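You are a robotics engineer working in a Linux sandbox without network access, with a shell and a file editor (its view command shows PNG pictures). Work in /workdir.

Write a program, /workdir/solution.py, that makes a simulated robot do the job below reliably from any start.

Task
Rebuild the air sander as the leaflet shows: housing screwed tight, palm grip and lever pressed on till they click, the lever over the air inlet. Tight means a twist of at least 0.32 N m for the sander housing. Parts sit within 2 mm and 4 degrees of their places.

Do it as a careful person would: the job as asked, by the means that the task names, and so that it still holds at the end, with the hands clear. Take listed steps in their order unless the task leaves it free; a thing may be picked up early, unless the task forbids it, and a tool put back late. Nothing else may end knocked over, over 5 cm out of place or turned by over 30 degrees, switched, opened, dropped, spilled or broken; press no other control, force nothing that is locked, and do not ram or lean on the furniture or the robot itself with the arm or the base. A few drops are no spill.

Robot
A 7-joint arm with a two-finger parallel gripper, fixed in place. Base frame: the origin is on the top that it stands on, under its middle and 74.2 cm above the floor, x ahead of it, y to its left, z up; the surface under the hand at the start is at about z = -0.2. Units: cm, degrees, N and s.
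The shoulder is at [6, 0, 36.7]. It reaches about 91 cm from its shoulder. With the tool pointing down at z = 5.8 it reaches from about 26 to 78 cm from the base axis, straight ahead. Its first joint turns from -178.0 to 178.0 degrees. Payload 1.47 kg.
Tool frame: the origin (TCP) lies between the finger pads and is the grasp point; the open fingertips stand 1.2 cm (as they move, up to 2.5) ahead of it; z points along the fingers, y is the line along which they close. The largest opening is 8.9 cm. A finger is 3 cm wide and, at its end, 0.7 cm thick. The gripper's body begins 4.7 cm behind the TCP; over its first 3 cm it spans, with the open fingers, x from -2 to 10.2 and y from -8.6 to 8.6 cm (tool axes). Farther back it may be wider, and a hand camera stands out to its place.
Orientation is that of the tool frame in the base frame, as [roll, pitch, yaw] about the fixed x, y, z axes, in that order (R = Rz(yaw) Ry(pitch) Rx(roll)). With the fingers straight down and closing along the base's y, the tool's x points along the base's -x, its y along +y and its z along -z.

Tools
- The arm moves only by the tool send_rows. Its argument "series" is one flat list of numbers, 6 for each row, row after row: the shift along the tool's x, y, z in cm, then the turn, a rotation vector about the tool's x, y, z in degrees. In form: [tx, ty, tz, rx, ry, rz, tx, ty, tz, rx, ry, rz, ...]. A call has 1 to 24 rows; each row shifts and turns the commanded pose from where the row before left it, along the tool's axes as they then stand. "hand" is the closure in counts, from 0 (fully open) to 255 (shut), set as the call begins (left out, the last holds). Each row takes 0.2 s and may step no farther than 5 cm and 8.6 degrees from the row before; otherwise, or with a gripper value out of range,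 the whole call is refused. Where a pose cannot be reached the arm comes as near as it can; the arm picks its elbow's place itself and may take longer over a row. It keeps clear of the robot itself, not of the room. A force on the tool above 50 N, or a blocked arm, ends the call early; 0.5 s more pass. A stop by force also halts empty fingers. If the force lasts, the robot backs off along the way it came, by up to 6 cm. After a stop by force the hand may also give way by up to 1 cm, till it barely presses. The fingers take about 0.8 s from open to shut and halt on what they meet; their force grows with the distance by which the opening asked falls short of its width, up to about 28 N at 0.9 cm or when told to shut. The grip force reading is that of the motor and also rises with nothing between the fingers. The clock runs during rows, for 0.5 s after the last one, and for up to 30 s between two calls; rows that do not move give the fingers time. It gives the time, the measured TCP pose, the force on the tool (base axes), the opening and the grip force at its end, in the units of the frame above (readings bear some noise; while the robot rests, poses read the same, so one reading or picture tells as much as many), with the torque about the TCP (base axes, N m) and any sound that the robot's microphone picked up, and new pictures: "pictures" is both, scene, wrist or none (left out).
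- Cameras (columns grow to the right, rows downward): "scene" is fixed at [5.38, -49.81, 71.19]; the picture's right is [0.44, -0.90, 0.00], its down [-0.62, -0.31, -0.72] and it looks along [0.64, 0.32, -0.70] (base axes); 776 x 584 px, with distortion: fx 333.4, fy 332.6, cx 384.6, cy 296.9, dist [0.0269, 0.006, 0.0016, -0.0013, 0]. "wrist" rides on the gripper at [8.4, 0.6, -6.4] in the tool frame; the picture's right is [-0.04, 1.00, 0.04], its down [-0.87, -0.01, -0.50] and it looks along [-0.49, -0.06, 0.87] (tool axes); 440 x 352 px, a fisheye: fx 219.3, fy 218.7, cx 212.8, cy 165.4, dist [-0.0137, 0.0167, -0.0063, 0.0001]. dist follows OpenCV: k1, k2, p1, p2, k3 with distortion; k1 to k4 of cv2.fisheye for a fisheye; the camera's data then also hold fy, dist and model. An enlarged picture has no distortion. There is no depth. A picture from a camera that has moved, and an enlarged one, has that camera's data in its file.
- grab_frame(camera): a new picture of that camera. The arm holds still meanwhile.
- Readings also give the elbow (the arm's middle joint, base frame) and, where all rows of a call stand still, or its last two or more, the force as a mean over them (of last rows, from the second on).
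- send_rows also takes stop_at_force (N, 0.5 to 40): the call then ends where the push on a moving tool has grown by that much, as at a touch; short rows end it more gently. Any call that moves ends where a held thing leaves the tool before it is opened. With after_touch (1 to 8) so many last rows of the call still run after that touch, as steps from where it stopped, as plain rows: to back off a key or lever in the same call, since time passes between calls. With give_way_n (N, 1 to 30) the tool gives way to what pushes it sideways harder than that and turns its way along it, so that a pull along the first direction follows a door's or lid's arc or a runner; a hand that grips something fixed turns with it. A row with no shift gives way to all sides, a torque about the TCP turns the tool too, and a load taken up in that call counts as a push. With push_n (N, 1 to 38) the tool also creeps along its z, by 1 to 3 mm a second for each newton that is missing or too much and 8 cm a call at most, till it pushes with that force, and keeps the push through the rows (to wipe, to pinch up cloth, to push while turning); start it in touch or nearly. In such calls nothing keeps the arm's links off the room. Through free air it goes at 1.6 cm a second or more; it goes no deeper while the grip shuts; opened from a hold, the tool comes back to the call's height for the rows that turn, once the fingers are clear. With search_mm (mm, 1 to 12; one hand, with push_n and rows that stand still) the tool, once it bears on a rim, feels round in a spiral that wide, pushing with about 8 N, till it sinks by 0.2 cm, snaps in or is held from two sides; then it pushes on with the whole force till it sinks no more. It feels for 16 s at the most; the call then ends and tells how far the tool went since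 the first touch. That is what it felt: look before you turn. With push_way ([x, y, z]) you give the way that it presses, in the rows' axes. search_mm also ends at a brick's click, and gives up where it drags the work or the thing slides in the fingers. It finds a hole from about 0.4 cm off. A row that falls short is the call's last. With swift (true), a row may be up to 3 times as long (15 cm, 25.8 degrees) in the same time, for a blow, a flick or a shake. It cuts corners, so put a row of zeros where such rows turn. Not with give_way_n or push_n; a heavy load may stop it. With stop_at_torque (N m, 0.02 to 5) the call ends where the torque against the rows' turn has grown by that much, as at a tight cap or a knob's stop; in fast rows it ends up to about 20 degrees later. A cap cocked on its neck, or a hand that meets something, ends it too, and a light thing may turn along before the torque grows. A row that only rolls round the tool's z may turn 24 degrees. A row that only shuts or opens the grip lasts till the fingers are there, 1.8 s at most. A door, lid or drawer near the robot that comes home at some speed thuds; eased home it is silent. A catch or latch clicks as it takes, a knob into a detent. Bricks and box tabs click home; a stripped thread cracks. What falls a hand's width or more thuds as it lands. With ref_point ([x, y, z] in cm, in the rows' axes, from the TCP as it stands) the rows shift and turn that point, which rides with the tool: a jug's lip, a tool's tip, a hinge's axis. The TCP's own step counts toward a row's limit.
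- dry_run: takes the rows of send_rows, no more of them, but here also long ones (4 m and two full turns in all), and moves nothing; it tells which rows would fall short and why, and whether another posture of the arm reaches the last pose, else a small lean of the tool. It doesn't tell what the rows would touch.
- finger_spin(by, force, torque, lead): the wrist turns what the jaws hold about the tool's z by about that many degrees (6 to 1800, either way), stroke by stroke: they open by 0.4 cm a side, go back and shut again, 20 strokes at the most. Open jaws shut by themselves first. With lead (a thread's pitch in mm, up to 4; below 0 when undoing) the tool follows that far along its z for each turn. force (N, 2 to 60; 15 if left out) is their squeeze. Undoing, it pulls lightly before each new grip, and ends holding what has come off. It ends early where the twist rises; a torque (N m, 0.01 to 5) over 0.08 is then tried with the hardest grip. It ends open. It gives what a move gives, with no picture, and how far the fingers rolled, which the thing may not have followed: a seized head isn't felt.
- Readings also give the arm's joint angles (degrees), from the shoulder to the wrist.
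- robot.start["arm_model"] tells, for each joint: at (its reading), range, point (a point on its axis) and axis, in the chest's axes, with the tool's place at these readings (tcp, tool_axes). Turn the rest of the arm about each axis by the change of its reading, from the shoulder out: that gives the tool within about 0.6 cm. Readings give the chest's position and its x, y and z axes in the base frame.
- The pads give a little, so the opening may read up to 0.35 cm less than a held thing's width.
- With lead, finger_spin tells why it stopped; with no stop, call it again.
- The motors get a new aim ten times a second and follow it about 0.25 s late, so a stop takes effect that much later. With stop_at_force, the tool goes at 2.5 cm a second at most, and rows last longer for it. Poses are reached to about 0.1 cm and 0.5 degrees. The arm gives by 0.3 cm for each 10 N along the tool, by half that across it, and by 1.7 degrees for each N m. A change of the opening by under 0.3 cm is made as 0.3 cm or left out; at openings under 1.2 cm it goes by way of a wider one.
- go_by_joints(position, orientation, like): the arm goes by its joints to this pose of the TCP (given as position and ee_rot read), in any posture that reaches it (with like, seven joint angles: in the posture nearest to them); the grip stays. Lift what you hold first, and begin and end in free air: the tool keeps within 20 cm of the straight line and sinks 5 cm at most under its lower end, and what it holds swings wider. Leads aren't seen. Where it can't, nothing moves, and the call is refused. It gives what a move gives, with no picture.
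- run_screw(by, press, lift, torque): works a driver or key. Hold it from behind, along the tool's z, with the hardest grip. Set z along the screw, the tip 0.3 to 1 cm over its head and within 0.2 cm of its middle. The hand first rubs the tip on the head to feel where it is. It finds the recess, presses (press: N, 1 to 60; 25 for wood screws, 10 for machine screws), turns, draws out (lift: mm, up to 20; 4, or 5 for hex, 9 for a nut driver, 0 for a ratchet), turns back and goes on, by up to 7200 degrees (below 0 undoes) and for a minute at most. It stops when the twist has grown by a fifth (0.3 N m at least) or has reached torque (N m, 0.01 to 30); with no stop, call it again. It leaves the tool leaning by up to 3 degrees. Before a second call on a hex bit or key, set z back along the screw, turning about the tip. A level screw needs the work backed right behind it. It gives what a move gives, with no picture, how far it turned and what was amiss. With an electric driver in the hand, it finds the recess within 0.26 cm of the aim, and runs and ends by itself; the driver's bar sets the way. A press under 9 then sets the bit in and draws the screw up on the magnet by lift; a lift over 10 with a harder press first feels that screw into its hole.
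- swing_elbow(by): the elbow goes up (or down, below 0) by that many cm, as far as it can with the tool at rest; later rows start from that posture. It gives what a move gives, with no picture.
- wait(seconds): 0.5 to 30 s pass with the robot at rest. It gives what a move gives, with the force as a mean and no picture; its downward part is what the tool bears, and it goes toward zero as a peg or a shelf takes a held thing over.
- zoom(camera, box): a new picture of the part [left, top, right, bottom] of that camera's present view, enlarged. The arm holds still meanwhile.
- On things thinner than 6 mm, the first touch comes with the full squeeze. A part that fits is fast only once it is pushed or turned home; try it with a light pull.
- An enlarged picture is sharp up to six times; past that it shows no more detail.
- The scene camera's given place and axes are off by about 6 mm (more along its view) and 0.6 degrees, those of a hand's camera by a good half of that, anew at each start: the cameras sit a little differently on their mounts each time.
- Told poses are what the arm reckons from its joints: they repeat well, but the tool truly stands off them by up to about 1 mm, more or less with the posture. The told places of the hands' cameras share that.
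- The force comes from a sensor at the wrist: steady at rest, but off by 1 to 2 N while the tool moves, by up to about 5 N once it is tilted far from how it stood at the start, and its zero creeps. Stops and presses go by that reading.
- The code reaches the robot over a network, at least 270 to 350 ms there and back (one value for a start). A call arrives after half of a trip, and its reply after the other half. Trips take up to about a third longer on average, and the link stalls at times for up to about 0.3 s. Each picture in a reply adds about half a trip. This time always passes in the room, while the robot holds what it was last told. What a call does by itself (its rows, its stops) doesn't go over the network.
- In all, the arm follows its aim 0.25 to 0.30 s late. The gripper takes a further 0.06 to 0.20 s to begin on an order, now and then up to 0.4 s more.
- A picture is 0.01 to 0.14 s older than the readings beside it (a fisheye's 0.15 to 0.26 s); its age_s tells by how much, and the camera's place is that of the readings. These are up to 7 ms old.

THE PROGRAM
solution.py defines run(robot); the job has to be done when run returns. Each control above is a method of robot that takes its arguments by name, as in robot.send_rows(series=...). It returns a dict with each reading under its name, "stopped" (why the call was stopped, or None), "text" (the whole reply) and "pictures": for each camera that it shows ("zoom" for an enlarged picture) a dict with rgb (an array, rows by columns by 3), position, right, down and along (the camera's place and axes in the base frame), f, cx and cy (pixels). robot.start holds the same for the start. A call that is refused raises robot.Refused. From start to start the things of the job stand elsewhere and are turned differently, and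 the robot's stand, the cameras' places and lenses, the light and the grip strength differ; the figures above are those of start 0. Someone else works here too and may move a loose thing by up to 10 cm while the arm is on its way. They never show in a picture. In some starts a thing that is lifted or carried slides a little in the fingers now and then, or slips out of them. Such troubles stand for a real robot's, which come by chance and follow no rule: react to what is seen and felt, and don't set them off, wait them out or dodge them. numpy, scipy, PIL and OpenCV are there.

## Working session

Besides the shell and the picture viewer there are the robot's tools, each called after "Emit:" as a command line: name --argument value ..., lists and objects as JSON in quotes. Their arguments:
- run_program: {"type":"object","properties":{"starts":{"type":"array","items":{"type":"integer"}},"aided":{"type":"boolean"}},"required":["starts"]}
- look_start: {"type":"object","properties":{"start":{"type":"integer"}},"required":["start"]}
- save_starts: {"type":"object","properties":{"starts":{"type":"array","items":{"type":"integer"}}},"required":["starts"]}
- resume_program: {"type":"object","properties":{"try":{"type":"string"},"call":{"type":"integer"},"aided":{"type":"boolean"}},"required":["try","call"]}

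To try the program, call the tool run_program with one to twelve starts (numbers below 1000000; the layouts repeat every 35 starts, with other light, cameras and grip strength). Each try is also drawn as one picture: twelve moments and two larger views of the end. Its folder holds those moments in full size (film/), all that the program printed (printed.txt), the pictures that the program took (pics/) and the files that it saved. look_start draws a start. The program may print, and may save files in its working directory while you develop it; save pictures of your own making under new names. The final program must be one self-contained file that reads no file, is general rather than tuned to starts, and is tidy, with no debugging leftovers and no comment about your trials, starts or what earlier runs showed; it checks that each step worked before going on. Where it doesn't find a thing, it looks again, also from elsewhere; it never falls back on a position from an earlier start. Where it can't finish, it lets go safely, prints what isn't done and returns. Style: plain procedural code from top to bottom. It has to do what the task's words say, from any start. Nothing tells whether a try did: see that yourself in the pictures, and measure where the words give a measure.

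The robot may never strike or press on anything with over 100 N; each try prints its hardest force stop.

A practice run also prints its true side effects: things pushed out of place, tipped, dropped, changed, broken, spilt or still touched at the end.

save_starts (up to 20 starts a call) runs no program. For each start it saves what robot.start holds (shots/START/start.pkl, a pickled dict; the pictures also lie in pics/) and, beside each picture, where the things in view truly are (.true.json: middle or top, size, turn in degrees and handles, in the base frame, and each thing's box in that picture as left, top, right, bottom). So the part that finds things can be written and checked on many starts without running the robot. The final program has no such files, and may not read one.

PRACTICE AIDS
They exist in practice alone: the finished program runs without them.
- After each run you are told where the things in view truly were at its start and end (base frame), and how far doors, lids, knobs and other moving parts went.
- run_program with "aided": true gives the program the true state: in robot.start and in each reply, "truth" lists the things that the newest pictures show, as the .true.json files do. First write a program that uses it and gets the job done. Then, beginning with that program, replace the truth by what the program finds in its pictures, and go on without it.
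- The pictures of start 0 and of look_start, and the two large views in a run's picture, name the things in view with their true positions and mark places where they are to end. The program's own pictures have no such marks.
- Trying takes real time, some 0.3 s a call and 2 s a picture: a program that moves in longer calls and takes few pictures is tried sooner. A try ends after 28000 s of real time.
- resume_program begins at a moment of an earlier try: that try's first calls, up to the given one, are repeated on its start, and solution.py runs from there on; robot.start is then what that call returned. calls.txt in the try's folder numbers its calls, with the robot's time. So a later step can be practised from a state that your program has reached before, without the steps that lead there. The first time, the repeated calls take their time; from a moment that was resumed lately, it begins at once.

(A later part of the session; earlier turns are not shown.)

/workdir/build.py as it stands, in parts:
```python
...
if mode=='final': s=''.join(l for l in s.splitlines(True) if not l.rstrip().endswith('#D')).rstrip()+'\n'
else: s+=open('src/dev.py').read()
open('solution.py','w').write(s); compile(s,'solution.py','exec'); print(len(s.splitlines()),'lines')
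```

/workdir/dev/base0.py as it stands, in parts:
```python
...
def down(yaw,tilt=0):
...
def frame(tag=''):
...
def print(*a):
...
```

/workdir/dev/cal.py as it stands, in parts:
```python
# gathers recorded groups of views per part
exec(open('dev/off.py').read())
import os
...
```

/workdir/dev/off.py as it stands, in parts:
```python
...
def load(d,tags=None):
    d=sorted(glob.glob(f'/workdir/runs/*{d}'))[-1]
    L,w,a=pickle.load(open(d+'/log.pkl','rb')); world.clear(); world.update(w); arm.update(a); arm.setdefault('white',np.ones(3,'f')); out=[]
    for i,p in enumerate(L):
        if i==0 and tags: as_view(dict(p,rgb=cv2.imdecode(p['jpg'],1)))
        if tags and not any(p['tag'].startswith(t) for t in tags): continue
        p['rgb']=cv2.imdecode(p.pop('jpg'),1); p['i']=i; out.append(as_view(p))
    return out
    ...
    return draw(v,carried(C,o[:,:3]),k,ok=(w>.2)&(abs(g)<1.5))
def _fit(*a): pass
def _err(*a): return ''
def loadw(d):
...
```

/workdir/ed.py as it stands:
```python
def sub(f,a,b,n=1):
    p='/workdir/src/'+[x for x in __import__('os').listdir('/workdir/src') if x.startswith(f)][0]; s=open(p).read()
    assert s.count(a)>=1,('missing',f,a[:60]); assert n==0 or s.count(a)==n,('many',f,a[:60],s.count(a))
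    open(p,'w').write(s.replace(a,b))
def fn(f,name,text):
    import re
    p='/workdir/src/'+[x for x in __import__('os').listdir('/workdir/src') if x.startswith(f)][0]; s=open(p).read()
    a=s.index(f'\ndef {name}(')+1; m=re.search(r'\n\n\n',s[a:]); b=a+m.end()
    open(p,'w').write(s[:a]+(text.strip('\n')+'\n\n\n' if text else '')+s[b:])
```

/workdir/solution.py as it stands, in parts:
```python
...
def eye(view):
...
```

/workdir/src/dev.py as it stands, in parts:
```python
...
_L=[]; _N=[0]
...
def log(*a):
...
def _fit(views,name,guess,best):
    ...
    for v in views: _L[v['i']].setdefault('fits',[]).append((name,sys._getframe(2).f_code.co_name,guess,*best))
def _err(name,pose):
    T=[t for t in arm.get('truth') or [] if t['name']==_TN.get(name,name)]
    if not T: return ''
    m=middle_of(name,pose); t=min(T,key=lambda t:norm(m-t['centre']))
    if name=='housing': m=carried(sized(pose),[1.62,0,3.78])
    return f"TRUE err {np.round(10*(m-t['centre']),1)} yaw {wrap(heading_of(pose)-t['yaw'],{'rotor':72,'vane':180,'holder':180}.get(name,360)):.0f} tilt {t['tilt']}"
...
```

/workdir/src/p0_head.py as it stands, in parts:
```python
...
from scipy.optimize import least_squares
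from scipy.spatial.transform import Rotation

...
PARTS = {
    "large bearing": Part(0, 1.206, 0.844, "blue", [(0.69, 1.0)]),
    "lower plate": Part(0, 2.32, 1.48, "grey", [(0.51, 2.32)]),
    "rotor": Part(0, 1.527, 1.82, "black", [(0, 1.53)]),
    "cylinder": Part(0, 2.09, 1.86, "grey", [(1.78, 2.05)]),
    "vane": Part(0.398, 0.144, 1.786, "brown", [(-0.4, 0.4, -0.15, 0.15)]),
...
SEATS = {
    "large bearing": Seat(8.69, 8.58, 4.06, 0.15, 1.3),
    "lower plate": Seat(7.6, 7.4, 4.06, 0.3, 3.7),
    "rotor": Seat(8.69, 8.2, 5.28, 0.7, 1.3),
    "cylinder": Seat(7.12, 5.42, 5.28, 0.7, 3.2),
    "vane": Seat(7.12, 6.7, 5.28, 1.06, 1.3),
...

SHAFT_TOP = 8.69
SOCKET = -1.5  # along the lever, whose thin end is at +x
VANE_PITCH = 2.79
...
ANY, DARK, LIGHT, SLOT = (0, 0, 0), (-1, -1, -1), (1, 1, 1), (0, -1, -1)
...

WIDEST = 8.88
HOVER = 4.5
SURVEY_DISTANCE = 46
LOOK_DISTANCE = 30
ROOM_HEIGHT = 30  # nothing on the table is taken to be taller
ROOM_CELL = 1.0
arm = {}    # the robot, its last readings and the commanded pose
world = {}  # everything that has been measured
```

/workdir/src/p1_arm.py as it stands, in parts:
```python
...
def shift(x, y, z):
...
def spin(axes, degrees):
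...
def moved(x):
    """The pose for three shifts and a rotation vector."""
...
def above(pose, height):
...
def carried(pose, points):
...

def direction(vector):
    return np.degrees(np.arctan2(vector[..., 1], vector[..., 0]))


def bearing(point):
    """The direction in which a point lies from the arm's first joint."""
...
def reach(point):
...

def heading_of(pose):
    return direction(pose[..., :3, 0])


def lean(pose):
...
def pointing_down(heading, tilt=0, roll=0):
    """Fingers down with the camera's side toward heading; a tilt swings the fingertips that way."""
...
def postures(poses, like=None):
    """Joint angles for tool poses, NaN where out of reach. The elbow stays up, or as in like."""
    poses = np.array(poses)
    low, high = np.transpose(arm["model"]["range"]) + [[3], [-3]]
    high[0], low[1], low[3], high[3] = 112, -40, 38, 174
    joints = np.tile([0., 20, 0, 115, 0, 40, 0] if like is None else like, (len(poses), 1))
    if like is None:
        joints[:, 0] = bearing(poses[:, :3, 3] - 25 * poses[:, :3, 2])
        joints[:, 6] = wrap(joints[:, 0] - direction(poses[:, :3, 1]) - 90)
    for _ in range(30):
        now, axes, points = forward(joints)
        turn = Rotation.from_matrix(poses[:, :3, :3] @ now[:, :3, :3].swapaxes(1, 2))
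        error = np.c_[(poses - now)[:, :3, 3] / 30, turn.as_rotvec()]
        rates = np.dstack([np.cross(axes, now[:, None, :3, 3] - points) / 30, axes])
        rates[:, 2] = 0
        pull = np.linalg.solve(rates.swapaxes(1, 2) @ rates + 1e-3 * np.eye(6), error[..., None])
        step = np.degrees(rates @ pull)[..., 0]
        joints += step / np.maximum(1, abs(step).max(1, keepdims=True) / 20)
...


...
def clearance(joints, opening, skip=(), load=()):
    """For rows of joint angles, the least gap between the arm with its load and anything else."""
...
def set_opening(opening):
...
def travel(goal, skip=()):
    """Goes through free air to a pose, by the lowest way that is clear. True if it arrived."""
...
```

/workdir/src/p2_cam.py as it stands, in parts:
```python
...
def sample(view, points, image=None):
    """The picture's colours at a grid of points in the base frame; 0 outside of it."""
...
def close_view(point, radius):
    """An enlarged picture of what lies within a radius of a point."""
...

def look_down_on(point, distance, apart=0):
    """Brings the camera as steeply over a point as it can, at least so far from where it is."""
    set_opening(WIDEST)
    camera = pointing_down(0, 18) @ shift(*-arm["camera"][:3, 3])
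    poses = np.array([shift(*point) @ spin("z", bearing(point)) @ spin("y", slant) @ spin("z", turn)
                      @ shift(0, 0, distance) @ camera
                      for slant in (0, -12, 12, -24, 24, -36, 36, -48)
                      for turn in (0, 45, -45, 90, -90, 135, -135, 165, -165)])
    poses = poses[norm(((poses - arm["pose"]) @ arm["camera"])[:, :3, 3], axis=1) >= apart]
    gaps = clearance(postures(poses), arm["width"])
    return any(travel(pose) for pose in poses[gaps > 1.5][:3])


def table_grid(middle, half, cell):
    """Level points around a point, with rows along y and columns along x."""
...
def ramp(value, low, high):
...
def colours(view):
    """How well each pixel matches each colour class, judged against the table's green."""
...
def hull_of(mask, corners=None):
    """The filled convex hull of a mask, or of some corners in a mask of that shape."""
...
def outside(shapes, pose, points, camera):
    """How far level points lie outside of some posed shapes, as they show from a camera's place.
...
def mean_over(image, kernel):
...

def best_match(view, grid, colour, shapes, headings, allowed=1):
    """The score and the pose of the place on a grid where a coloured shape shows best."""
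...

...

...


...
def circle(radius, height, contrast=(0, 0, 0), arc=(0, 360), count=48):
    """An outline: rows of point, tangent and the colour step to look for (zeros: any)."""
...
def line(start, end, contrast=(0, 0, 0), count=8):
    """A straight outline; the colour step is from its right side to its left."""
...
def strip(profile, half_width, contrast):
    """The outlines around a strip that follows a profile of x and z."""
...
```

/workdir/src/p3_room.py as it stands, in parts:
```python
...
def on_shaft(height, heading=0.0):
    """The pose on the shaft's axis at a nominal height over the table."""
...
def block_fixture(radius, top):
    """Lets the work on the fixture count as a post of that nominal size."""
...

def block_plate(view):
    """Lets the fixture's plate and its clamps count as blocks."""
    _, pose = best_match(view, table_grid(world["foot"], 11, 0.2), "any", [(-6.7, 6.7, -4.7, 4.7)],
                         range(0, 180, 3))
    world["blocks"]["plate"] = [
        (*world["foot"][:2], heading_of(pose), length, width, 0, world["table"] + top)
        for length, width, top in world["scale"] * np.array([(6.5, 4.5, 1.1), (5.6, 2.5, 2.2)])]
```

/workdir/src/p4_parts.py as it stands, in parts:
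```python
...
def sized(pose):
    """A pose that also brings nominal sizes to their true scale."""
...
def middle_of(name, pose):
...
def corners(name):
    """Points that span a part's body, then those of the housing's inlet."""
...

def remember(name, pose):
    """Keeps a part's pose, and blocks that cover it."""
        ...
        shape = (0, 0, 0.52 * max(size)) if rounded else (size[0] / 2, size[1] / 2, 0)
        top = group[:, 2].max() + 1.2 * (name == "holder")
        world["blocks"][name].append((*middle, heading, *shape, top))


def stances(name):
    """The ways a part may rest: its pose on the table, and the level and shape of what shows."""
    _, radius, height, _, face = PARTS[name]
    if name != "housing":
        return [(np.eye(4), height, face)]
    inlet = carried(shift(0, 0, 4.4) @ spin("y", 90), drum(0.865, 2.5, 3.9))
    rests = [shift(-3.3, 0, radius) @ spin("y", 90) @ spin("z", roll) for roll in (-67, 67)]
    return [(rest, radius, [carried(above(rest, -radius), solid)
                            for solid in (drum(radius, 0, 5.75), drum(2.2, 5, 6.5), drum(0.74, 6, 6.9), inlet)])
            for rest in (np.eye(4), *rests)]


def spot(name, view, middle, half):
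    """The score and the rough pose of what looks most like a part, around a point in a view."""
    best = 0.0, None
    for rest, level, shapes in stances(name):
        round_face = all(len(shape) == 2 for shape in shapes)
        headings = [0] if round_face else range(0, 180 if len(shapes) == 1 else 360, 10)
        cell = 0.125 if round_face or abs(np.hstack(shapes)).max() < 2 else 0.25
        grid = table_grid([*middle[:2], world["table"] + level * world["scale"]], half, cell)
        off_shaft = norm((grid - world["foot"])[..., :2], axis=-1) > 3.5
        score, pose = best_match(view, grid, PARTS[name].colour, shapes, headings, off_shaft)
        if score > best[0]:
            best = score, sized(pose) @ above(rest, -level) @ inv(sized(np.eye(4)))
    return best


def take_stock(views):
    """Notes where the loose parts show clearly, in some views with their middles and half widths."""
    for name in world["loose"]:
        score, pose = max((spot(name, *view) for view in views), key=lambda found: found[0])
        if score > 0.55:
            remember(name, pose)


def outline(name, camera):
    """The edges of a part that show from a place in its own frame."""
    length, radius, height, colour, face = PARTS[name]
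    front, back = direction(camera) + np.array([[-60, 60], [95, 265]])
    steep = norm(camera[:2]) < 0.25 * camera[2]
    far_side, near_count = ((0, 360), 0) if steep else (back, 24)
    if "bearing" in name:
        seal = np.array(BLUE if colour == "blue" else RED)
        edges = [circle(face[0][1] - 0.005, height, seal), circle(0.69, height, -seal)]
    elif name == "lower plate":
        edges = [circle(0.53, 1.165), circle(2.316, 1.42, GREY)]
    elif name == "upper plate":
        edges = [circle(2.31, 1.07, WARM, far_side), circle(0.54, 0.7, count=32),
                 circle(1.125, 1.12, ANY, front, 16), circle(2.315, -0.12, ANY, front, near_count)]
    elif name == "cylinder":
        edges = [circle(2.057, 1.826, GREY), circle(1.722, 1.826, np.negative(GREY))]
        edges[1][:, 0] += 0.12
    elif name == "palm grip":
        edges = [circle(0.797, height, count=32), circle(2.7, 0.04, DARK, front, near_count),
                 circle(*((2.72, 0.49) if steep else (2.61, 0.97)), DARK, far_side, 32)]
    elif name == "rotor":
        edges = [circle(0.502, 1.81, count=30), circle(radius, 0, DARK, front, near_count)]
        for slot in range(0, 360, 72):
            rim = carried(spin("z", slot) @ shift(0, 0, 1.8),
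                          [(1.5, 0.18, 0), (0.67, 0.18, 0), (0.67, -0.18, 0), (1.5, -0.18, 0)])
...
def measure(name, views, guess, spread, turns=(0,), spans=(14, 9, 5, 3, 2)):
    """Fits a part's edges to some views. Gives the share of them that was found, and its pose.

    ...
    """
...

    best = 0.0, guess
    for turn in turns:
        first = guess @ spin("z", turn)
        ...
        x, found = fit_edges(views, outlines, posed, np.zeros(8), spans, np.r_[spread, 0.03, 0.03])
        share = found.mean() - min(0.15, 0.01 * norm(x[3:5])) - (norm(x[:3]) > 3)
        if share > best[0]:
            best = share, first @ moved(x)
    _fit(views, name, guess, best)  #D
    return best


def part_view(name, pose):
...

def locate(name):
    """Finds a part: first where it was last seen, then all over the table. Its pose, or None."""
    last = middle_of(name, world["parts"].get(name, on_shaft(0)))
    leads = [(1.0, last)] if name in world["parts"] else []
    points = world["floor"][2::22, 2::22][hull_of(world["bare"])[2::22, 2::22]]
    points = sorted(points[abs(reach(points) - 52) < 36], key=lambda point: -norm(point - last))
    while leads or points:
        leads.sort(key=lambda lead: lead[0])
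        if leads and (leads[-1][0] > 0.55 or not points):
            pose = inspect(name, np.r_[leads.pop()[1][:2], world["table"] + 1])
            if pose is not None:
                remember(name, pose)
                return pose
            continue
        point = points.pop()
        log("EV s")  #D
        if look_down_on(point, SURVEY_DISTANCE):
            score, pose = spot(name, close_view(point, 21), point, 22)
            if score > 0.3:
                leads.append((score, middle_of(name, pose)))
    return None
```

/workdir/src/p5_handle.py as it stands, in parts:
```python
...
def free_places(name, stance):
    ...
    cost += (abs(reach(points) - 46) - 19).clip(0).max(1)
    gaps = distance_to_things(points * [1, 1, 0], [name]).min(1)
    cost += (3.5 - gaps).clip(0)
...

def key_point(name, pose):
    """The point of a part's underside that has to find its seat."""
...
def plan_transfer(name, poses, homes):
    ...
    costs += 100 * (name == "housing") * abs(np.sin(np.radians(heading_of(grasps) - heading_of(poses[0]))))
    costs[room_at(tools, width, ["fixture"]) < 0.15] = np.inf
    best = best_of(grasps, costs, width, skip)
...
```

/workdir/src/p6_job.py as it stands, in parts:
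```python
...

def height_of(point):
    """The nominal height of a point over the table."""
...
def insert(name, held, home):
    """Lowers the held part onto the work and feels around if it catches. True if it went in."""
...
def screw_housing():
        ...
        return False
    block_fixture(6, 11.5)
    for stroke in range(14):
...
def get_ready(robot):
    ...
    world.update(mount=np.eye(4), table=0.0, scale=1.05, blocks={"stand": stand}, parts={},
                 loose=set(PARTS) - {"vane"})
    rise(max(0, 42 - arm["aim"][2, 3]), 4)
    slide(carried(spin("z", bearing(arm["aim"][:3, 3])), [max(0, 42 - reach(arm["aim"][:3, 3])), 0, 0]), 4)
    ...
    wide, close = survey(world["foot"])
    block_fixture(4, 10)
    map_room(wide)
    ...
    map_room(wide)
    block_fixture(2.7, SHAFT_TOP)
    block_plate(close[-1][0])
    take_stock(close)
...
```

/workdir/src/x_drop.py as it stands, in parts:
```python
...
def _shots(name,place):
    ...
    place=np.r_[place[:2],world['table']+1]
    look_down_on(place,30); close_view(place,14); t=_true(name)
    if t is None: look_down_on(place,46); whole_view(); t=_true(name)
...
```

View /workdir/v/a.png

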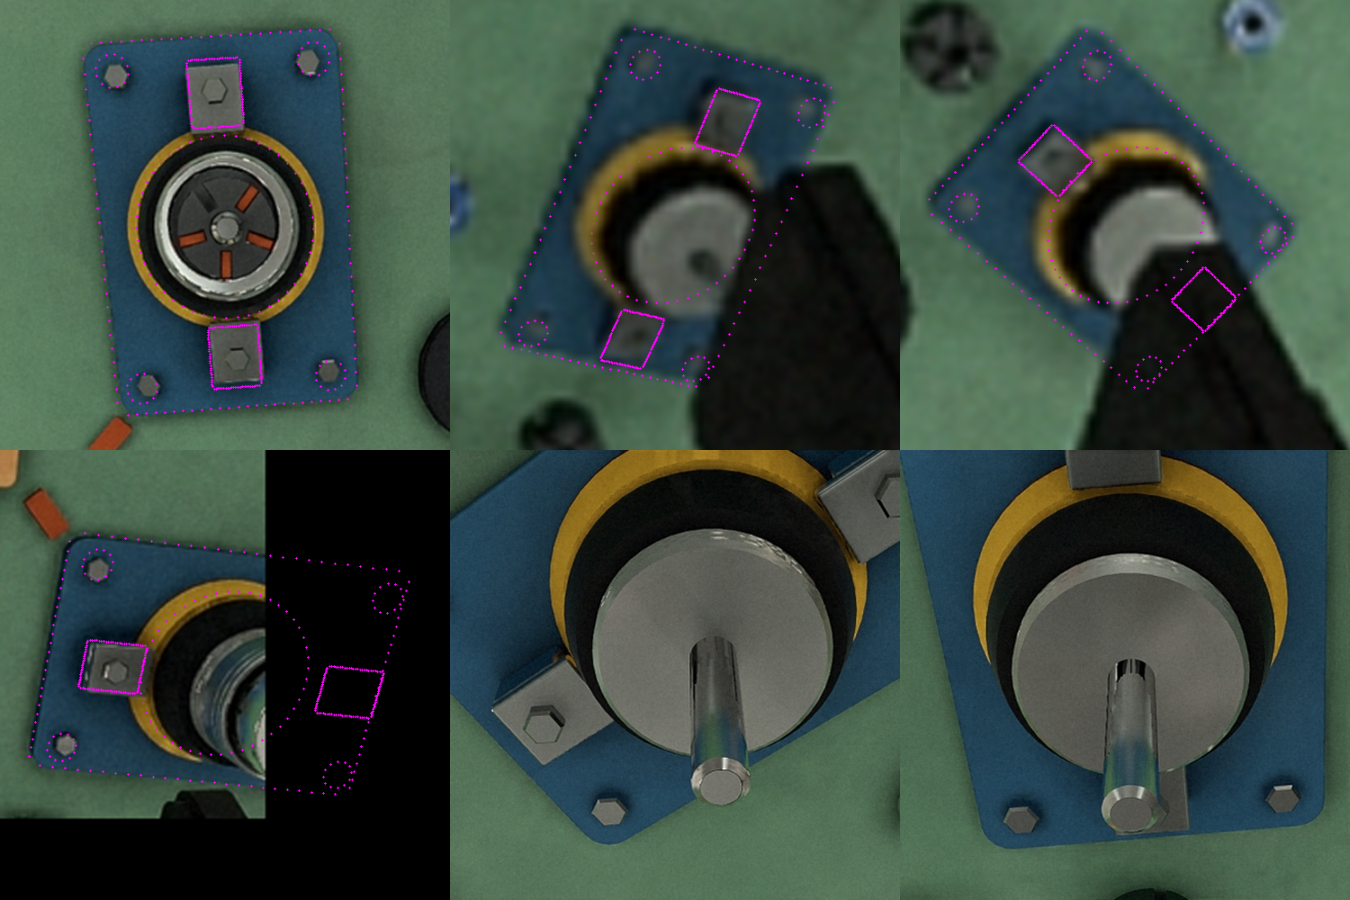

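```bash
cd /workdir && cp -r src /tmp/src_ctx4
python3 - <<'E'
from ed import *
sub('p0','from scipy.spatial.transform import Rotation','from scipy.spatial import ConvexHull\nfrom scipy.spatial.transform import Rotation')
sub('p1','high[0], low[1], low[3], high[3] = 112, -40, 38, 174','high[0], low[1], low[3], high[3], low[5] = 112, -40, 38, 174, -82')
fn('p1','distance_to_things','''
def distance_to_blocks(at, skip=()):
    """From points to the nearest block: x, y, heading, half length, half width, rounding and top."""
    x, y, heading, length, width, rounding, top = np.transpose(
        [block for name, group in world["blocks"].items() if name not in skip for block in group])
    local = (at[..., :1] - x + 1j * (at[..., 1:2] - y)) * np.exp(-1j * np.radians(heading))
    beside = np.hypot((abs(local.real) - length).clip(0), (abs(local.imag) - width).clip(0))
    return np.hypot((beside - rounding).clip(0), (at[..., 2:] - top).clip(0)).min(-1)


def distance_to_things(at, skip=()):
    """From points to the bulky things and to the blocks that stand for all the others."""
    bulky = at[..., 2] - ROOM_HEIGHT
    if "room" in world:
        cells = np.moveaxis((at - world["floor"][0, 0]) / ROOM_CELL, -1, 0)
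        bulky = ndimage.map_coordinates(world["room"], cells, order=1, mode="nearest")
    return np.minimum(bulky, distance_to_blocks(at, skip))
''')
fn('p2','look_down_on','''
def look_down_on(point, distance, apart=0):
    """Brings the camera as steeply over a point as it can, at least so far from where it is."""
    set_opening(WIDEST)
    camera = pointing_down(0, 18) @ shift(*-arm["camera"][:3, 3])
    side = -1 if apart and 3 < reach(point) - reach(world["foot"]) < 12 else 1  # not across the work
    poses = np.array([shift(*point) @ spin("z", bearing(point)) @ spin("y", side * slant) @ spin("z", turn)
                      @ shift(0, 0, distance) @ camera
                      for slant in (0, -12, 12, -24, 24, -36, 36, -48)
                      for turn in (0, 45, -45, 90, -90, 135, -135, 165, -165)])
    poses = poses[norm(((poses - arm["pose"]) @ arm["camera"])[:, :3, 3], axis=1) >= apart]
    gaps = clearance(postures(poses), arm["width"])
    return any(travel(pose) for pose in poses[gaps > 1.5][:3])
''')
fn('p2','best_match','''
def best_match(views, grid, colour, shapes, headings, allowed=1, ground=0):
    """The score and the pose of the place on a grid where a coloured shape stands out best.

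    Around it there has to be table, or other ground that is known.
    """
    cell = grid[0, 1, 0] - grid[0, 0, 0]
    around = table_grid(0, 1.2 * max(np.abs(shape).max() for shape in shapes) + 1.6, cell / world["scale"])
    seen = [((eye(view)[:3, 3] - grid.mean((0, 1))) / world["scale"],
             sample(view, grid, colours(view)[colour]), sample(view, grid, 1 - colours(view)[colour]),
             np.maximum(sample(view, grid, colours(view)["table"]), ground)) for view in views]

    def matched(heading):
        score = allowed
        for camera, match, other, table in seen:
            away = outside(shapes, spin("z", heading), around, camera)
            score = score * mean_over(match, ramp(away, cell / 2, -cell / 2))
            score *= mean_over(other, abs(away - 0.35) < 0.25) ** 2
            score *= ramp(mean_over(table, abs(away - 1.2) < 0.3), -0.15, 0.7)
        return abs(score.max()) ** (1 / len(views)), heading, score.argmax()

    best = max(map(matched, headings))
    if len(headings) > 1:
        best = max(map(matched, best[1] + np.arange(-4.5, 5, 1.5)))
    return best[0], shift(*grid.reshape(-1, 3)[best[2]]) @ spin("z", best[1])
''')
fn('p3','block_fixture','''
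def block_at(pose, length, width, rounding, top):
    """A block of some nominal size around a pose."""
    return (*pose[:2, 3], heading_of(pose), *world["scale"] * np.array([length, width, rounding]),
            on_shaft(top)[2, 3])


def block_work(radius, top):
    """Lets the shaft, and a post of that nominal size, count as blocks."""
    world["blocks"]["work"] = [block_at(on_shaft(0), 0, 0, radius, top)]
    world["blocks"]["shaft"] = [block_at(on_shaft(0), 0, 0, 0.5, SHAFT_TOP)]
''')
fn('p3','block_plate','''
def block_plate(view):
    """Lets the fixture's plate and what stands on it count as blocks."""
    _, pose = best_match([view], table_grid(world["foot"] + [0, 0, 0.5], 11, 0.2), "any",
                         [(-6.4, 6.4, -4.4, 4.4)], range(0, 180, 3))
    plate = on_shaft(0, heading_of(pose))
    world["blocks"].update(
        plate=[block_at(plate, 6.45, 4.45, 0, 0.55), block_at(plate, 0, 0, 3.55, 0.7)],
        clamps=[block_at(plate, 5.65, 0.92, 0, 2.1), block_at(plate, 0, 0, 3.1, 2.2)],
        bolts=[block_at(sized(plate) @ shift(x, y, 0), 0, 0, 0.45, 0.9)
               for x in (-5.4, 5.4) for y in (-3.35, 3.35)])
''')
for f in ('p3','p5','p6'): sub(f,'["fixture"]','WORK',0)
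sub('p0','WIDEST = 8.88\n','WORK = ("work", "shaft")  # the blocks that the hand may close in on\nWIDEST = 8.88\n')
sub('p6','block_fixture(4, 10)','block_work(4, 10)')
sub('p6','block_fixture(2.7, SHAFT_TOP)','block_work(2.4, SEATS["large bearing"].home)')
sub('p6','block_fixture(6, 11.5)','block_work(6, 11.5)')

# ---- p4
fn('p4','drum','''
def drum(radius, bottom, top, count=12):
    """The corners of an upright cylinder."""
    return np.vstack([circle(radius, height, count=count)[:, :3] for height in (bottom, top)])
''')
sub('p4','''def remember(name, pose):''','''def lowest(name, pose):
    return carried(sized(pose), corners(name))[:, 2].min()


def about_middle(name, pose, turn):
    """A part's pose after a turn about its middle, given in the base's axes."""
    return shift(*middle_of(name, pose)) @ turn @ shift(*-middle_of(name, pose)) @ pose


def remember(name, pose):''')
sub('p4','1.2 * (name == "holder")','1.2 * (name == "holder" and world["vanes in holder"])')
sub('p6','''                 loose=set(PARTS) - {"vane"})
''','''                 loose=set(PARTS) - {"vane"}, fallen={"vane"})
    world["vanes in holder"] = True
''')
fn('p4','stances','''
def stances(name):
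    """The ways a part may rest: its pose on the ground, and the level, shape and colour of what shows."""
    length, radius, height, colour, face = PARTS[name]
    if name == "housing":
        solids = [drum(radius, 0, 5.75), drum(2.2, 5, 6.5), drum(0.74, 6, 6.9),
                  carried(shift(0, 0, 4.4) @ spin("y", 90), drum(0.865, 2.5, 3.9))]
        rests = [shift(-3.3, 0, radius) @ spin("y", 90) @ spin("z", roll) for roll in (-67, 67)]
        return [(rest, radius, [carried(above(rest, -radius), solid) for solid in solids], colour)
                for rest in (np.eye(4), *rests)]
    ways, turns = [(np.eye(4), height, face, colour)], [(spin("x", 90), radius)]
    if name not in world["fallen"]:
        return ways
    if name == "vane":
        ways, turns = [], turns + [(spin("y", 90), length), (np.eye(4), height / 2)]
    if "bearing" in name:
        colour = "grey"
        ways.append((np.eye(4), height, [(0.5, face[0][0]), (face[0][1], radius)], colour))
    # On edge, polished steel mirrors the table at both ends.
    shown = [0.75 if colour == "grey" and not length else 1, 1, 1]
    for turn, level in turns:
        rest = turn @ shift(0, 0, -height / 2)
        ways.append((above(rest, level), level, [carried(rest, corners(name) * shown)], colour))
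    return ways
''')
fn('p4','spot','''
def spot(name, views, place, half, lifts=(0,), ruled_out=()):
    """What looks most like a part around a place, or lifted off its level by some heights.

    Gives a score and a rough pose for each of the part's stances, the best first.
    """
    found = []
    for rest, level, shapes, colour in stances(name):
        round_face = all(len(shape) == 2 for shape in shapes)
        headings = [0] if round_face else range(0, 180 if len(shapes) == 1 else 360, 10)
        cell = 0.125 if round_face or abs(np.hstack(shapes)).max() < 2 else 0.25
        grid = table_grid(place, half, cell)
        allowed = (norm((grid - world["foot"])[..., :2], axis=-1) > 3.5) == (height_of(place) < 3)
        for point in ruled_out:
            allowed &= norm((grid - point)[..., :2], axis=-1) > 0.9
        ground = name in world["fallen"] and distance_to_blocks(on_table(grid), [name, "stand"]) < 0.5
        score, pose = best(best_match(views, grid + [0, 0, (level + lift) * world["scale"]], colour, shapes,
                                      headings, allowed, ground) for lift in lifts)
        found.append((score, sized(pose) @ above(rest, -level) @ inv(sized(np.eye(4)))))
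    return sorted(found, key=lambda pair: -pair[0])
''')
fn('p4','take_stock','''
def take_stock(views):
    """Notes where the loose parts show clearly, in some views with their middles and half widths."""
    for name in world["loose"] - world["fallen"]:
        score, pose = best(spot(name, [view], on_table(point), half)[0] for view, point, half in views)
        if score > (0.7 if name in world["parts"] else 0.55):
            remember(name, pose)


def silhouette(name, camera):
    """The outline of a part that shows its side to a place in its own frame."""
    length, radius, height = PARTS[name][:3]
    profile = [(x, z) for x in (-length, length) for z in (0, height)]
    if name == "lever":
        profile = [(-3.48, 0), (-3.48, 0.6), (-3.19, 0.97), (-0.2, 0.97), (3.5, 0.2), (3.5, 0)]
    points = np.array([(x, y, z) for x, z in profile for y in (-radius, radius)])
    if not length:
        points = drum(radius - 0.01, 0.01, height - 0.01, 48)
    across = Rotation.align_vectors([[0, 0, 1]], [camera])[0].apply(points - camera)
    rim = points[ConvexHull(across[:, :2] / across[:, 2:]).vertices]
    return [line(a, b, ANY, int(1 + 24 * norm(a - b) / np.ptp(points))) for a, b in zip(rim, np.roll(rim, -1, 0))]


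def underside(name):
    """The edges that show of a part that lies upside down."""
    if name == "lever":
        return (strip([(-3.48, 0), (-0.2, 0), (3.5, 0)], 0.725, ANY)
                + strip([(SOCKET - 0.485, 0), (SOCKET + 0.485, 0)], 0.365, ANY))
    rings = {"lower plate": [(2.31, 0.05), (1.24, 0)], "upper plate": [(2.31, 0.05), (2.12, 0), (0.54, 0.3)],
             "palm grip": [(2.69, 0), (0.79, 1.1)]}
    return [circle(*ring) for ring in rings[name]]
''')
sub('p4','''    if "bearing" in name:
        seal =''','''    if abs(camera[2]) < 0.62 * norm(camera) and name != "housing":
        edges = silhouette(name, camera)
    elif camera[2] < 0:
        edges = underside(name)
    elif "bearing" in name:
        seal =''')
sub('p4','''    best = 0.0, guess
    for turn in turns:''','''    fits = []
    for turn in turns:''')
sub('p4','''        share = found.mean() - min(0.15, 0.01 * norm(x[3:5])) - (norm(x[:3]) > 3)
        if share > best[0]:
            best = share, first @ moved(x)
    _fit(views, name, guess, best)  #D
    return best
''','''        fits.append((found.mean() - min(0.1, 0.01 * norm(x[3:5])) - (norm(x[:3]) > 3), first @ moved(x)))
    _fit(views, name, guess, best(fits))  #D
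    return best(fits)
''')
sub('p0','''def direction(vector):''','''def best(pairs):
    """The pair of a score and a pose that scores highest."""
    return max(pairs, key=lambda pair: pair[0])


def direction(vector):''')
sub('p0','''def heading_of(pose):''','''def on_table(points):
    return points * np.array([1, 1, 0]) + [0, 0, world["table"]]


def height_of(point):
    """The nominal height of a point over the table."""
    return (point[2] - world["table"]) / world["scale"]


def heading_of(pose):''')
fn('p6','height_of','')
sub('p0','SHAFT_TOP = 8.69\n','ONE_WAY_UP = ("lower plate", "upper plate", "palm grip", "lever")\nSHAFT_TOP = 8.69\n')
fn('p4','inspect','''
def make_out(name, views, rough):
    """The pose of a part that two close views show near a rough pose, or None."""
    place = np.r_[middle_of(name, rough)[:2], lowest(name, rough)]
    fallen, fits = name in world["fallen"], []
    lifts = np.arange(0, 2.6, 0.5) - (height_of(place) > 3) if fallen else [0]
    flips = [np.eye(4), shift(0, 0, PARTS[name].height * world["scale"]) @ spin("x", 180)]
    for score, guess in spot(name, views, place, 4.5 + max(PARTS[name][:3]), lifts):
        spread = (0.3, 0.3, 0.4, 15, 15, 30) if fallen else (0.3, 0.3, 0.08, 1, 1, 30)
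        turns = {"rotor": range(0, 72, 12), "cylinder": range(0, 360, 45)} if lean(guess) < 45 else {}
        if name == "housing" and lean(guess) > 45:
            fits.append((0.2 + score, guess))
        elif score > 0.15:
            for flip in flips[:1 + (fallen and name in ONE_WAY_UP)]:
                found, pose = measure(name, views, guess @ flip, spread, turns.get(name, (0, 180)[:1 + (name == "lever")]),
                                      (24, 14, 9, 5, 3, 2)[not fallen:])
                fits.append((found + 0.3 * score, pose))
                log("fit", name, score, found, lean(pose), height_of([0, 0, lowest(name, pose)]), _err(name, pose))  #D
    merit, pose = best([(0, None), *fits])
    return settled(name, pose) if merit > 0.72 else None


def settled(name, pose):
    """A pose that is nearly level made quite so, and put on the table if it is nearly there."""
    axis = abs(pose[2, :3]).argmax()
    slope = np.degrees(np.cross(pose[:3, axis], [0, 0, np.sign(pose[2, axis])]))
    if not PARTS[name].length and axis < 2:
        slope = np.degrees(np.cross([0, 0, pose[2, 2]], pose[:3, 2]))
    if norm(slope) > (10 if name == "vane" else 5):
        return pose
    pose = about_middle(name, pose, moved(np.r_[0, 0, 0, slope]))
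    gap = lowest(name, pose) - world["table"]
    return above(pose, -gap) if gap < 0.3 else pose


def inspect(name, rough):
    """Looks at what seems to be a part from two sides. Its pose, or None."""
    place = middle_of(name, rough)
    sight = (arm["pose"] @ arm["camera"])[:3, 3] - place
    if norm(sight - [0, 0, LOOK_DISTANCE]) > 5 and not look_down_on(place, LOOK_DISTANCE):
        return None
    views = world["views"] = [part_view(name, rough)]
    if look_down_on(place, LOOK_DISTANCE, apart=10):
        views.append(part_view(name, rough))
    _rough(views, name, rough)  #D
    return make_out(name, views, rough)


def places_to_search(name):
    """Points to look at and from how far: where a part was last, then all over the table."""
    last = on_table(middle_of(name, world["parts"].get(name, on_shaft(0))))
    points = world["floor"][2::22, 2::22][hull_of(world["bare"])[2::22, 2::22]]
    points = sorted(points[abs(reach(points) - 52) < 36], key=lambda point: norm(point - last))
    places = [(last, LOOK_DISTANCE)] + [(point, SURVEY_DISTANCE) for point in [last, *points]]
    if name in world["fallen"] and norm(last - world["foot"]) < 5:
        places.insert(0, (np.r_[world["foot"][:2], world["blocks"]["work"][0][-1]], LOOK_DISTANCE))
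    return places
''')
fn('p4','locate','''
def locate(name):
    """Finds a part; in a second round, fainter likenesses and all its stances count. Its pose, or None."""
    places = places_to_search(name)
    for least in (0.5, 0.25):
        ruled_out = []
        for point, distance in places:
            log("EV s") if distance > LOOK_DISTANCE else 0  #D
            if not look_down_on(point, distance):
                continue
            view = close_view(point, 0.46 * distance)
            take_stock([(view, point, 0.47 * distance)])
            for _ in range(5):
                score, pose = spot(name, [view], point, 0.47 * distance, ruled_out=ruled_out)[0]
                log("spot", name, score, middle_of(name, pose), lean(pose))  #D
                if score < (least if distance > LOOK_DISTANCE else 0.25):
                    break
                ruled_out.append(middle_of(name, pose))
                pose = inspect(name, pose)
                if pose is not None and not (name == "vane" and on_work(name, pose)):
                    remember(name, pose)
                    return pose
        world["fallen"].add(name)
    return None


def key_point(name, pose):
    """The point of a part's underside that has to find its seat."""
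    return carried(sized(pose), [SOCKET * (name == "lever"), 0, 0])


def on_work(name, pose):
    """Whether a part has entered its seat."""
    key = key_point(name, pose)
    aside = norm((key - world["foot"])[:2])
    return aside < (1.7 if name == "vane" else 0.4) and height_of(key) < SEATS[name].entered and lean(pose) < 30
''')
fn('p5','key_point','')
s=open('src/dev.py').read()
s=s.replace("def _err(","def _rough(views,name,rough):\n    _L[views[0]['i']]['rough']=(name,rough,len(views),{k:__import__('copy').deepcopy(world[k]) for k in('blocks','fallen','parts')})\ndef _err(")
open('src/dev.py','w').write(s)
s=open('dev/off.py').read().replace("def _fit(*a): pass","def _fit(*a): pass\ndef _rough(*a): pass").replace("arm.update(a);","world.setdefault('fallen',{'vane'}); world.setdefault('vanes in holder',True); arm.update(a);")
open('dev/off.py','w').write(s)
E
grep -n "\bbest\b" src/p[1-6]*.py | grep -v "best(" | cut -c1-140
```

```text
src/p2_cam.py:150:    """The score and the pose of the place on a grid where a coloured shape stands out best.
src/p2_cam.py:169:    best = max(map(matched, headings))
src/p2_cam.py:171:        best = max(map(matched, best[1] + np.arange(-4.5, 5, 1.5)))
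src/p2_cam.py:172:    return best[0], shift(*grid.reshape(-1, 3)[best[2]]) @ spin("z", best[1])
src/p2_cam.py:210:    best = np.argmax(peaks[:, 1:-1] * np.exp(-0.5 * (steps[2:-2] / span) ** 2), 1)
src/p2_cam.py:211:    before, peak, after = (slope[np.arange(len(at)), best + i] for i in range(3))
src/p2_cam.py:215:    return at + (steps[best + 2] + 0.5 * nudge)[:, None] * normal, normal, weight
src/p4_parts.py:76:    Gives a score and a rough pose for each of the part's stances, the best first.
src/p5_handle.py:143:            best = best_of(grasps, costs, opening, [name])
src/p5_handle.py:144:            if best is not None:
src/p5_handle.py:145:                log("move", name, "cost", costs[best], "opening", opening)  #D
src/p5_handle.py:146:                held = pick_up(name, pose, grasps[best], opening)
src/p5_handle.py:158:    best = best_of(grasps, np.array([0, 50]), width + 1.8, ["housing"])
src/p5_handle.py:159:    if best is None:
src/p5_handle.py:161:    held = pick_up("housing", pose, grasps[best], width + 1.8)
src/p5_handle.py:182:    """The best part pose, grasp and home among the given ones, or None if none is in reach."""
src/p5_handle.py:193:    best = best_of(grasps, costs, width, skip)
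src/p5_handle.py:194:    return None if best is None else (*options[best], ends[best], tools[best])Traceback (most recent call last):
  File "<stdin>", line 210, in <module>
  File "/workdir/ed.py", line 3, in sub
    assert s.count(a)>=1,('missing',f,a[:60]); assert n==0 or s.count(a)==n,('many',f,a[:60],s.count(a))
           ^^^^^^^^^^^^^
AssertionError: ('missing', 'p0', 'def direction(vector):')
```

```bash
cd /workdir && python3 - <<'E'
from ed import *
import re
sub('p1','''def direction(vector):''','''def likeliest(pairs):
    """The pair of a score and a pose that scores highest."""
    return max(pairs, key=lambda pair: pair[0])


def direction(vector):''')
sub('p1','''def heading_of(pose):''','''def on_table(points):
    return points * np.array([1, 1, 0]) + [0, 0, world["table"]]


def height_of(point):
    """The nominal height of a point over the table."""
    return (point[2] - world["table"]) / world["scale"]


def heading_of(pose):''')
fn('p6','height_of','')
sub('p0','SHAFT_TOP = 8.69\n','ONE_WAY_UP = ("lower plate", "upper plate", "palm grip", "lever")\nSHAFT_TOP = 8.69\n')
fn('p4','inspect','''
def make_out(name, views, rough):
    """The pose of a part that two close views show near a rough pose, or None."""
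    place = np.r_[middle_of(name, rough)[:2], lowest(name, rough)]
    lifts, flips, spread, spans = [0], [np.eye(4)], (0.3, 0.3, 0.08, 1, 1, 30), (14, 9, 5, 3, 2)
    if name in world["fallen"]:
        lifts = np.arange(0, 2.6, 0.5) if height_of(place) < 3 else np.arange(-2, 5, 0.5)
        spread, spans = (0.3, 0.3, 0.4, 15, 15, 30), (24, 18, *spans)
        if name in ONE_WAY_UP:
            flips.append(above(spin("x", 180), PARTS[name].height * world["scale"]))
    turns = {"rotor": range(0, 72, 12), "cylinder": range(0, 360, 45), "lever": (0, 180)}.get(name, (0,))
    fits = [(0, None)]
    for score, guess in spot(name, views, place, 3 + max(PARTS[name][:3]), lifts):
        if name == "housing" and lean(guess) > 45:
            fits.append((0.25 + score, guess))
        elif score > 0.1:
            for flip in flips:
                found, pose = measure(name, views, guess @ flip, spread, turns, spans)
                fits.append((found + 0.3 * score, pose))
                log("fit", name, score, found, lean(pose), height_of([0, 0, lowest(name, pose)]), _err(name, pose))  #D
    merit, pose = likeliest(fits)
    return settled(name, pose) if merit > 0.72 else None


def settled(name, pose):
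    """A pose that is nearly level made quite so, and put on the table if it is nearly there."""
    axis = abs(pose[2, :3]).argmax()
    slope = np.degrees(np.cross(pose[:3, axis], [0, 0, np.sign(pose[2, axis])]))
    if not PARTS[name].length and axis < 2:
        slope = np.degrees(np.cross([0, 0, pose[2, 2]], pose[:3, 2]))
    if norm(slope) > (10 if name == "vane" else 5):
        return pose
    pose = about_middle(name, pose, moved(np.r_[0, 0, 0, slope]))
    gap = lowest(name, pose) - world["table"]
    return above(pose, -gap) if gap < 0.3 else pose


def inspect(name, rough):
    """Looks at what seems to be a part from two sides. Its pose, or None."""
    place = middle_of(name, rough)
    sight = (arm["pose"] @ arm["camera"])[:3, 3] - place
    if norm(sight - [0, 0, LOOK_DISTANCE]) > 5 and not look_down_on(place, LOOK_DISTANCE):
        return None
    views = world["views"] = [part_view(name, rough)]
    if look_down_on(place, LOOK_DISTANCE, apart=10):
        views.append(part_view(name, rough))
    _rough(views, name, rough)  #D
    return make_out(name, views, rough)


def places_to_search(name):
    """Points to look at and from how far: where a part was last, then all over the table."""
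    last = on_table(middle_of(name, world["parts"].get(name, on_shaft(0))))
    points = world["floor"][2::22, 2::22][hull_of(world["bare"])[2::22, 2::22]]
    points = sorted(points[abs(reach(points) - 52) < 36], key=lambda point: norm(point - last))
    places = [(last, LOOK_DISTANCE)] + [(point, SURVEY_DISTANCE) for point in [last, *points]]
    if name in world["fallen"] and norm(last - world["foot"]) < 5:
        places.insert(0, (np.r_[world["foot"][:2], world["blocks"]["work"][0][-1]], LOOK_DISTANCE))
    return places
''')
fn('p4','locate','''
def locate(name):
    """Finds a part; in a second round, fainter likenesses and all its stances count. Its pose, or None."""
    places = places_to_search(name)
    for least in (0.5, 0.25):
        ruled_out = []
        for point, distance in places:
            log("EV s") if distance > LOOK_DISTANCE else 0  #D
            if not look_down_on(point, distance):
                continue
            view = close_view(point, 0.46 * distance)
            take_stock([(view, point, 0.47 * distance)])
            for _ in range(5):
                score, pose = spot(name, [view], point, 0.47 * distance, ruled_out=ruled_out)[0]
                log("spot", name, score, middle_of(name, pose), lean(pose))  #D
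                if score < (least if distance > LOOK_DISTANCE else 0.25):
                    break
                ruled_out.append(middle_of(name, pose))
                pose = inspect(name, pose)
                if pose is not None and not (name == "vane" and on_work(name, pose)):
                    remember(name, pose)
                    return pose
        world["fallen"].add(name)
    return None


def key_point(name, pose):
    """The point of a part's underside that has to find its seat."""
    return carried(sized(pose), [SOCKET * (name == "lever"), 0, 0])


def on_work(name, pose):
    """Whether a part has entered its seat."""
    key = key_point(name, pose)
    aside = norm((key - world["foot"])[:2])
    return aside < (1.7 if name == "vane" else 0.4) and height_of(key) < SEATS[name].entered and lean(pose) < 30
''')
fn('p5','key_point','')
p='src/p4_parts.py'; s=open(p).read(); s=re.sub(r'\bbest\(','likeliest(',s); open(p,'w').write(s)
s=open('src/dev.py').read()
s=s.replace("def _err(","def _rough(views,name,rough):\n    _L[views[0]['i']]['rough']=(name,rough,len(views),{k:__import__('copy').deepcopy(world[k]) for k in('blocks','fallen','parts')})\ndef _err(")
open('src/dev.py','w').write(s)
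s=open('dev/off.py').read().replace("def _fit(*a): pass","def _fit(*a): pass\ndef _rough(*a): pass").replace("arm.update(a);","world.setdefault('fallen',{'vane'}); world.setdefault('vanes in holder',True); arm.update(a);")
open('dev/off.py','w').write(s)
E
cat > dev/t38.py <<'E'
exec(open('dev/fall.py').read())
import time
ims=[]
for s,n,t,V,W in fallen():
    if t['tilt']<0 or (len(sys.argv)>1 and (n=='vane')!=(sys.argv[1]=='v')): continue
    world['fallen']={n}; c=np.array(t['centre']); F=[]; log=lambda *a:F.append('%d/%d@%d'%(100*a[2],100*a[3],a[4]))
    t0=time.time()
    up=c[2]-world['table']>3; pl=c-[0,0,PARTS[n].height/2] if up else on_table(c)
    sc,rough=spot(n,[W],pl,5+PARTS[n].length)[0]; d=norm((middle_of(n,rough)-c)[:2])
    if d>1.5: rough=shift(*pl)
    P=make_out(n,V[:2],rough)
    print(s,V[0]['i'],n[:7],'T',t['tilt'],'%.1f'%(c[2]-world['table']),'| wide %.2f %.1f |'%(sc,d),' '.join(F),'|',None if P is None else '%d %s'%(lean(P),(10*(middle_of(n,P)-c)).round()),'%.1fs'%(time.time()-t0))
E
python3 dev/t38.py v
```

```text
10 29 vane T 0 1.0 | wide 0.66 0.1 | 76/97@2 54/68@102 24/55@61 | 0 [-1.  0.  0.] 2.4s
10 37 vane T 90 0.2 | wide 0.90 0.0 | 91/90@100 68/-1@20 67/39@98 | 100 [-0. -1.  0.] 2.4s
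10 45 vane T 90 1.3 | wide 0.96 0.0 | 94/72@90 77/55@90 50/24@22 | 90 [-0. -1.  2.] 2.4s
12 30 vane T 90 0.1 | wide 0.84 0.0 | 90/66@83 72/29@77 60/53@70 | 83 [-0. -0.  1.] 2.3s
12 38 vane T 0 5.1 | wide 0.80 0.1 | 81/98@1 56/56@105 26/71@62 | 0 [ 1. -0. -3.] 5.0s
12 46 vane T 90 0.1 | wide 0.86 0.1 | 91/72@96 75/25@103 63/41@85 | 96 [ 0. -1.  1.] 2.3s
13 29 vane T 90 1.1 | wide 0.93 4.2 | 86/88@81 69/34@8 62/26@63 | 89 [-1. -1.  1.] 2.1s
13 37 vane T 90 0.1 | wide 0.77 0.1 | 90/92@89 81/72@87 46/62@71 | 89 [-0. -0.  2.] 2.1s
13 45 vane T 90 0.1 | wide 0.00 7.6 | 89/64@95 73/80@91 63/62@71 | 91 [-1. -0. -0.] 2.2s
13 53 vane T 90 0.9 | wide 0.84 0.3 | 68/74@84 67/78@89 30/52@97 | 89 [-9.  8. -8.] 2.2s
13 61 vane T 90 0.7 | wide 0.77 0.2 | 65/91@93 59/81@90 51/-40@95 | 90 [-1. -0. -1.] 2.2s
15 29 vane T 90 0.7 | wide 0.96 0.0 | 87/72@89 71/59@89 50/1@30 | 89 [ 0. -0.  1.] 2.3s
15 37 vane T 90 0.1 | wide 0.84 0.0 | 90/72@89 78/49@106 45/59@79 | 89 [ 0. -1.  2.] 2.3s
15 45 vane T 90 1.4 | wide 0.67 2.1 | 59/69@59 48/24@91 46/65@93 | 59 [  2.  27. -14.] 2.3s
22 57 vane T 90 0.1 | wide 0.91 0.0 | 94/73@89 76/73@88 67/56@50 | 89 [ 0. -0.  1.] 2.3s
22 65 vane T 90 0.1 | wide 0.84 4.5 | 73/74@101 66/77@93 45/75@53 | 93 [ 1. -0. -1.] 2.3s
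22 73 vane T 90 0.1 | wide 0.88 0.2 | 92/80@89 77/83@90 44/28@8 | 89 [ 0. -1.  1.] 2.3s
22 81 vane T 90 0.9 | wide 0.92 0.2 | 57/73@98 56/50@2 29/69@91 | 90 [ 0. -0.  1.] 2.3s
22 89 vane T 0 8.2 | wide 0.96 0.1 | 88/99@0 61/43@103 30/40@112 | 0 [ 1. -0. -1.] 5.2s
3 29 vane T 90 0.1 | wide 0.70 0.6 | 92/91@81 72/27@42 67/81@79 | 89 [ 1. -0.  0.] 2.5s
3 37 vane T 90 0.7 | wide 0.94 0.2 | 93/77@90 76/83@87 49/51@83 | 87 [-0.  1.  1.] 2.4s
3 45 vane T 90 0.1 | wide 0.87 0.0 | 86/83@88 76/49@90 60/66@60 | 89 [ 0. -1.  0.] 2.4s
3 53 vane T 90 1.2 | wide 0.94 0.0 | 95/68@95 70/57@89 53/-32@94 | 95 [-0. -1.  2.] 2.5s
3 61 vane T 90 1.0 | wide 0.88 0.1 | 86/70@91 79/75@7 39/78@87 | 0 [-5. -1.  7.] 2.4s
6 49 vane T 90 0.7 | wide 0.94 0.2 | 90/77@91 77/72@89 51/24@8 | 91 [ 0. -1.  3.] 2.4s
6 57 vane T 90 0.1 | wide 0.84 0.2 | 90/88@90 77/86@90 45/33@8 | 90 [-1. -1.  1.] 2.4s
6 65 vane T 90 0.1 | wide 0.96 4.3 | 88/97@92 72/-2@2 67/35@142 | 90 [-0. -0.  1.] 2.4s
6 73 vane T 90 0.1 | wide 0.87 1.9 | 89/92@90 76/65@93 37/23@5 | 90 [ -7. -17.   1.] 2.3s
6 81 vane T 90 0.1 | wide 0.90 0.2 | 90/74@90 76/84@88 71/55@81 | 88 [-3. -2.  6.] 2.5s
```

```bash
cd /workdir && python3 dev/t38.py o
```

```text
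10 61 large b T 0 0.5 | wide 0.96 0.0 | 87/99@0 71/99@0 32/36@89 | 0 [-0. -0.  0.] 1.0s
10 69 lower p T 0 0.8 | wide 0.97 0.2 | 92/82@0 92/44@179 46/25@85 46/24@94 | 0 [-0. -1.  1.] 0.7s
10 77 rotor T 180 1.0 | wide 0.83 0.1 | 46/92@0 36/19@92 | 0 [-1. -0.  0.] 1.4s
10 85 cylinde T 0 1.0 | wide 0.75 0.1 | 77/94@0 29/10@85 | 0 [-1. -1.  1.] 0.9s
10 93 upper p T 162 1.4 | wide 0.52 0.1 | 70/65@17 70/51@163 51/29@92 51/27@87 | 17 [-1. -0.  1.] 0.7s
10 101 small b T 0 0.5 | wide 0.89 0.0 | 71/99@0 47/99@0 37/27@84 | 0 [-0. -0.  0.] 0.9s
10 131 cylinde T 0 1.0 | wide 0.75 0.1 | 76/93@0 26/12@86 | 0 [-1. -0.  1.] 1.0s
12 60 large b T 0 0.4 | wide 0.97 0.0 | 77/99@0 56/99@0 32/41@102 | 0 [ 0. -0.  0.] 0.9s
12 68 lower p T 0 0.7 | wide 0.33 0.4 | 86/95@0 86/31@174 48/40@85 48/42@94 | 0 [-0. -1.  1.] 0.7s
13 93 upper p T 180 0.6 | wide 0.90 0.2 | 73/58@4 73/52@178 57/32@89 57/40@89 | 0 [-1. -0. -0.] 0.7s
13 101 small b T 180 0.4 | wide 0.00 5.3 | 86/99@0 82/99@0 36/40@129 | 0 [-1. -1. -0.] 0.9s
13 109 palm gr T 24 1.6 | wide 0.70 0.1 | 68/19@11 68/35@158 44/26@91 44/29@87 | None 0.7s
15 61 large b T 180 0.4 | wide 0.86 0.1 | 89/99@0 61/99@0 27/28@81 | 0 [-0. -1.  0.] 0.9s
15 69 lower p T 0 0.7 | wide 0.36 0.4 | 94/84@0 94/31@177 53/25@84 53/16@93 | 0 [-1.  0.  0.] 0.6s
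15 77 rotor T 0 0.9 | wide 0.38 0.6 | 82/93@0 62/26@83 | 0 [ 0. -0.  0.] 1.4s
15 85 cylinde T 90 2.1 | wide 0.61 1.0 | 78/77@90 22/1@3 | 90 [ 1. -0.  0.] 0.9s
15 93 upper p T 0 4.7 | wide 0.33 2.1 | 50/73@1 50/46@171 46/19@95 46/15@86 | 0 [ 0. -0.  1.] 1.3s
15 101 small b T 0 5.7 | wide 0.75 0.0 | 45/99@0 39/99@0 39/58@90 | 0 [-0. -1.  0.] 1.9s
15 109 palm gr T 180 0.6 | wide 0.91 0.2 | 79/55@0 79/74@179 52/17@86 52/18@93 | 179 [ 1. -1.  0.] 0.7s
22 97 upper p T 172 0.9 | wide 0.91 0.1 | 81/59@7 81/62@171 53/28@89 53/30@89 | 171 [ 1. -1. -1.] 0.7s
22 105 small b T 0 7.7 | wide 0.81 0.0 | 54/97@0 48/42@89 38/97@0 | 0 [ 1. -1.  1.] 1.9s
22 113 palm gr T 0 0.6 | wide 0.93 0.3 | 74/88@0 74/17@169 51/18@88 51/13@91 | 0 [ 1. -1. -0.] 0.7s
22 121 lever T 180 0.4 | wide 0.83 0.0 | 81/52@8 81/82@177 62/35@69 62/50@90 | 179 [ 0. -1.  1.] 1.4s
22 129 palm gr T 0 0.6 | wide 0.93 0.1 | 69/69@0 69/17@168 47/14@87 47/13@91 | 0 [ 0. -1. -0.] 0.7s
3 69 large b T 180 1.0 | wide 0.52 0.1 | 62/99@0 29/99@0 28/26@102 | 0 [ 0.  0. -1.] 1.0s
3 77 lower p T 0 0.7 | wide 0.14 2.9 | 87/78@0 87/36@174 51/14@87 51/12@92 | 0 [0. 1. 1.] 0.7s
3 85 rotor T 0 0.9 | wide 0.79 0.1 | 78/90@0 59/22@86 | 0 [1. 0. 0.] 1.3s
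6 89 upper p T 180 0.6 | wide 0.95 0.1 | 77/57@4 77/35@178 52/32@92 52/28@85 | 0 [-0. -0.  1.] 0.6s
6 97 small b T 90 1.7 | wide 0.74 0.2 | 56/30@91 46/9@56 17/3@30 | None 0.9s
```

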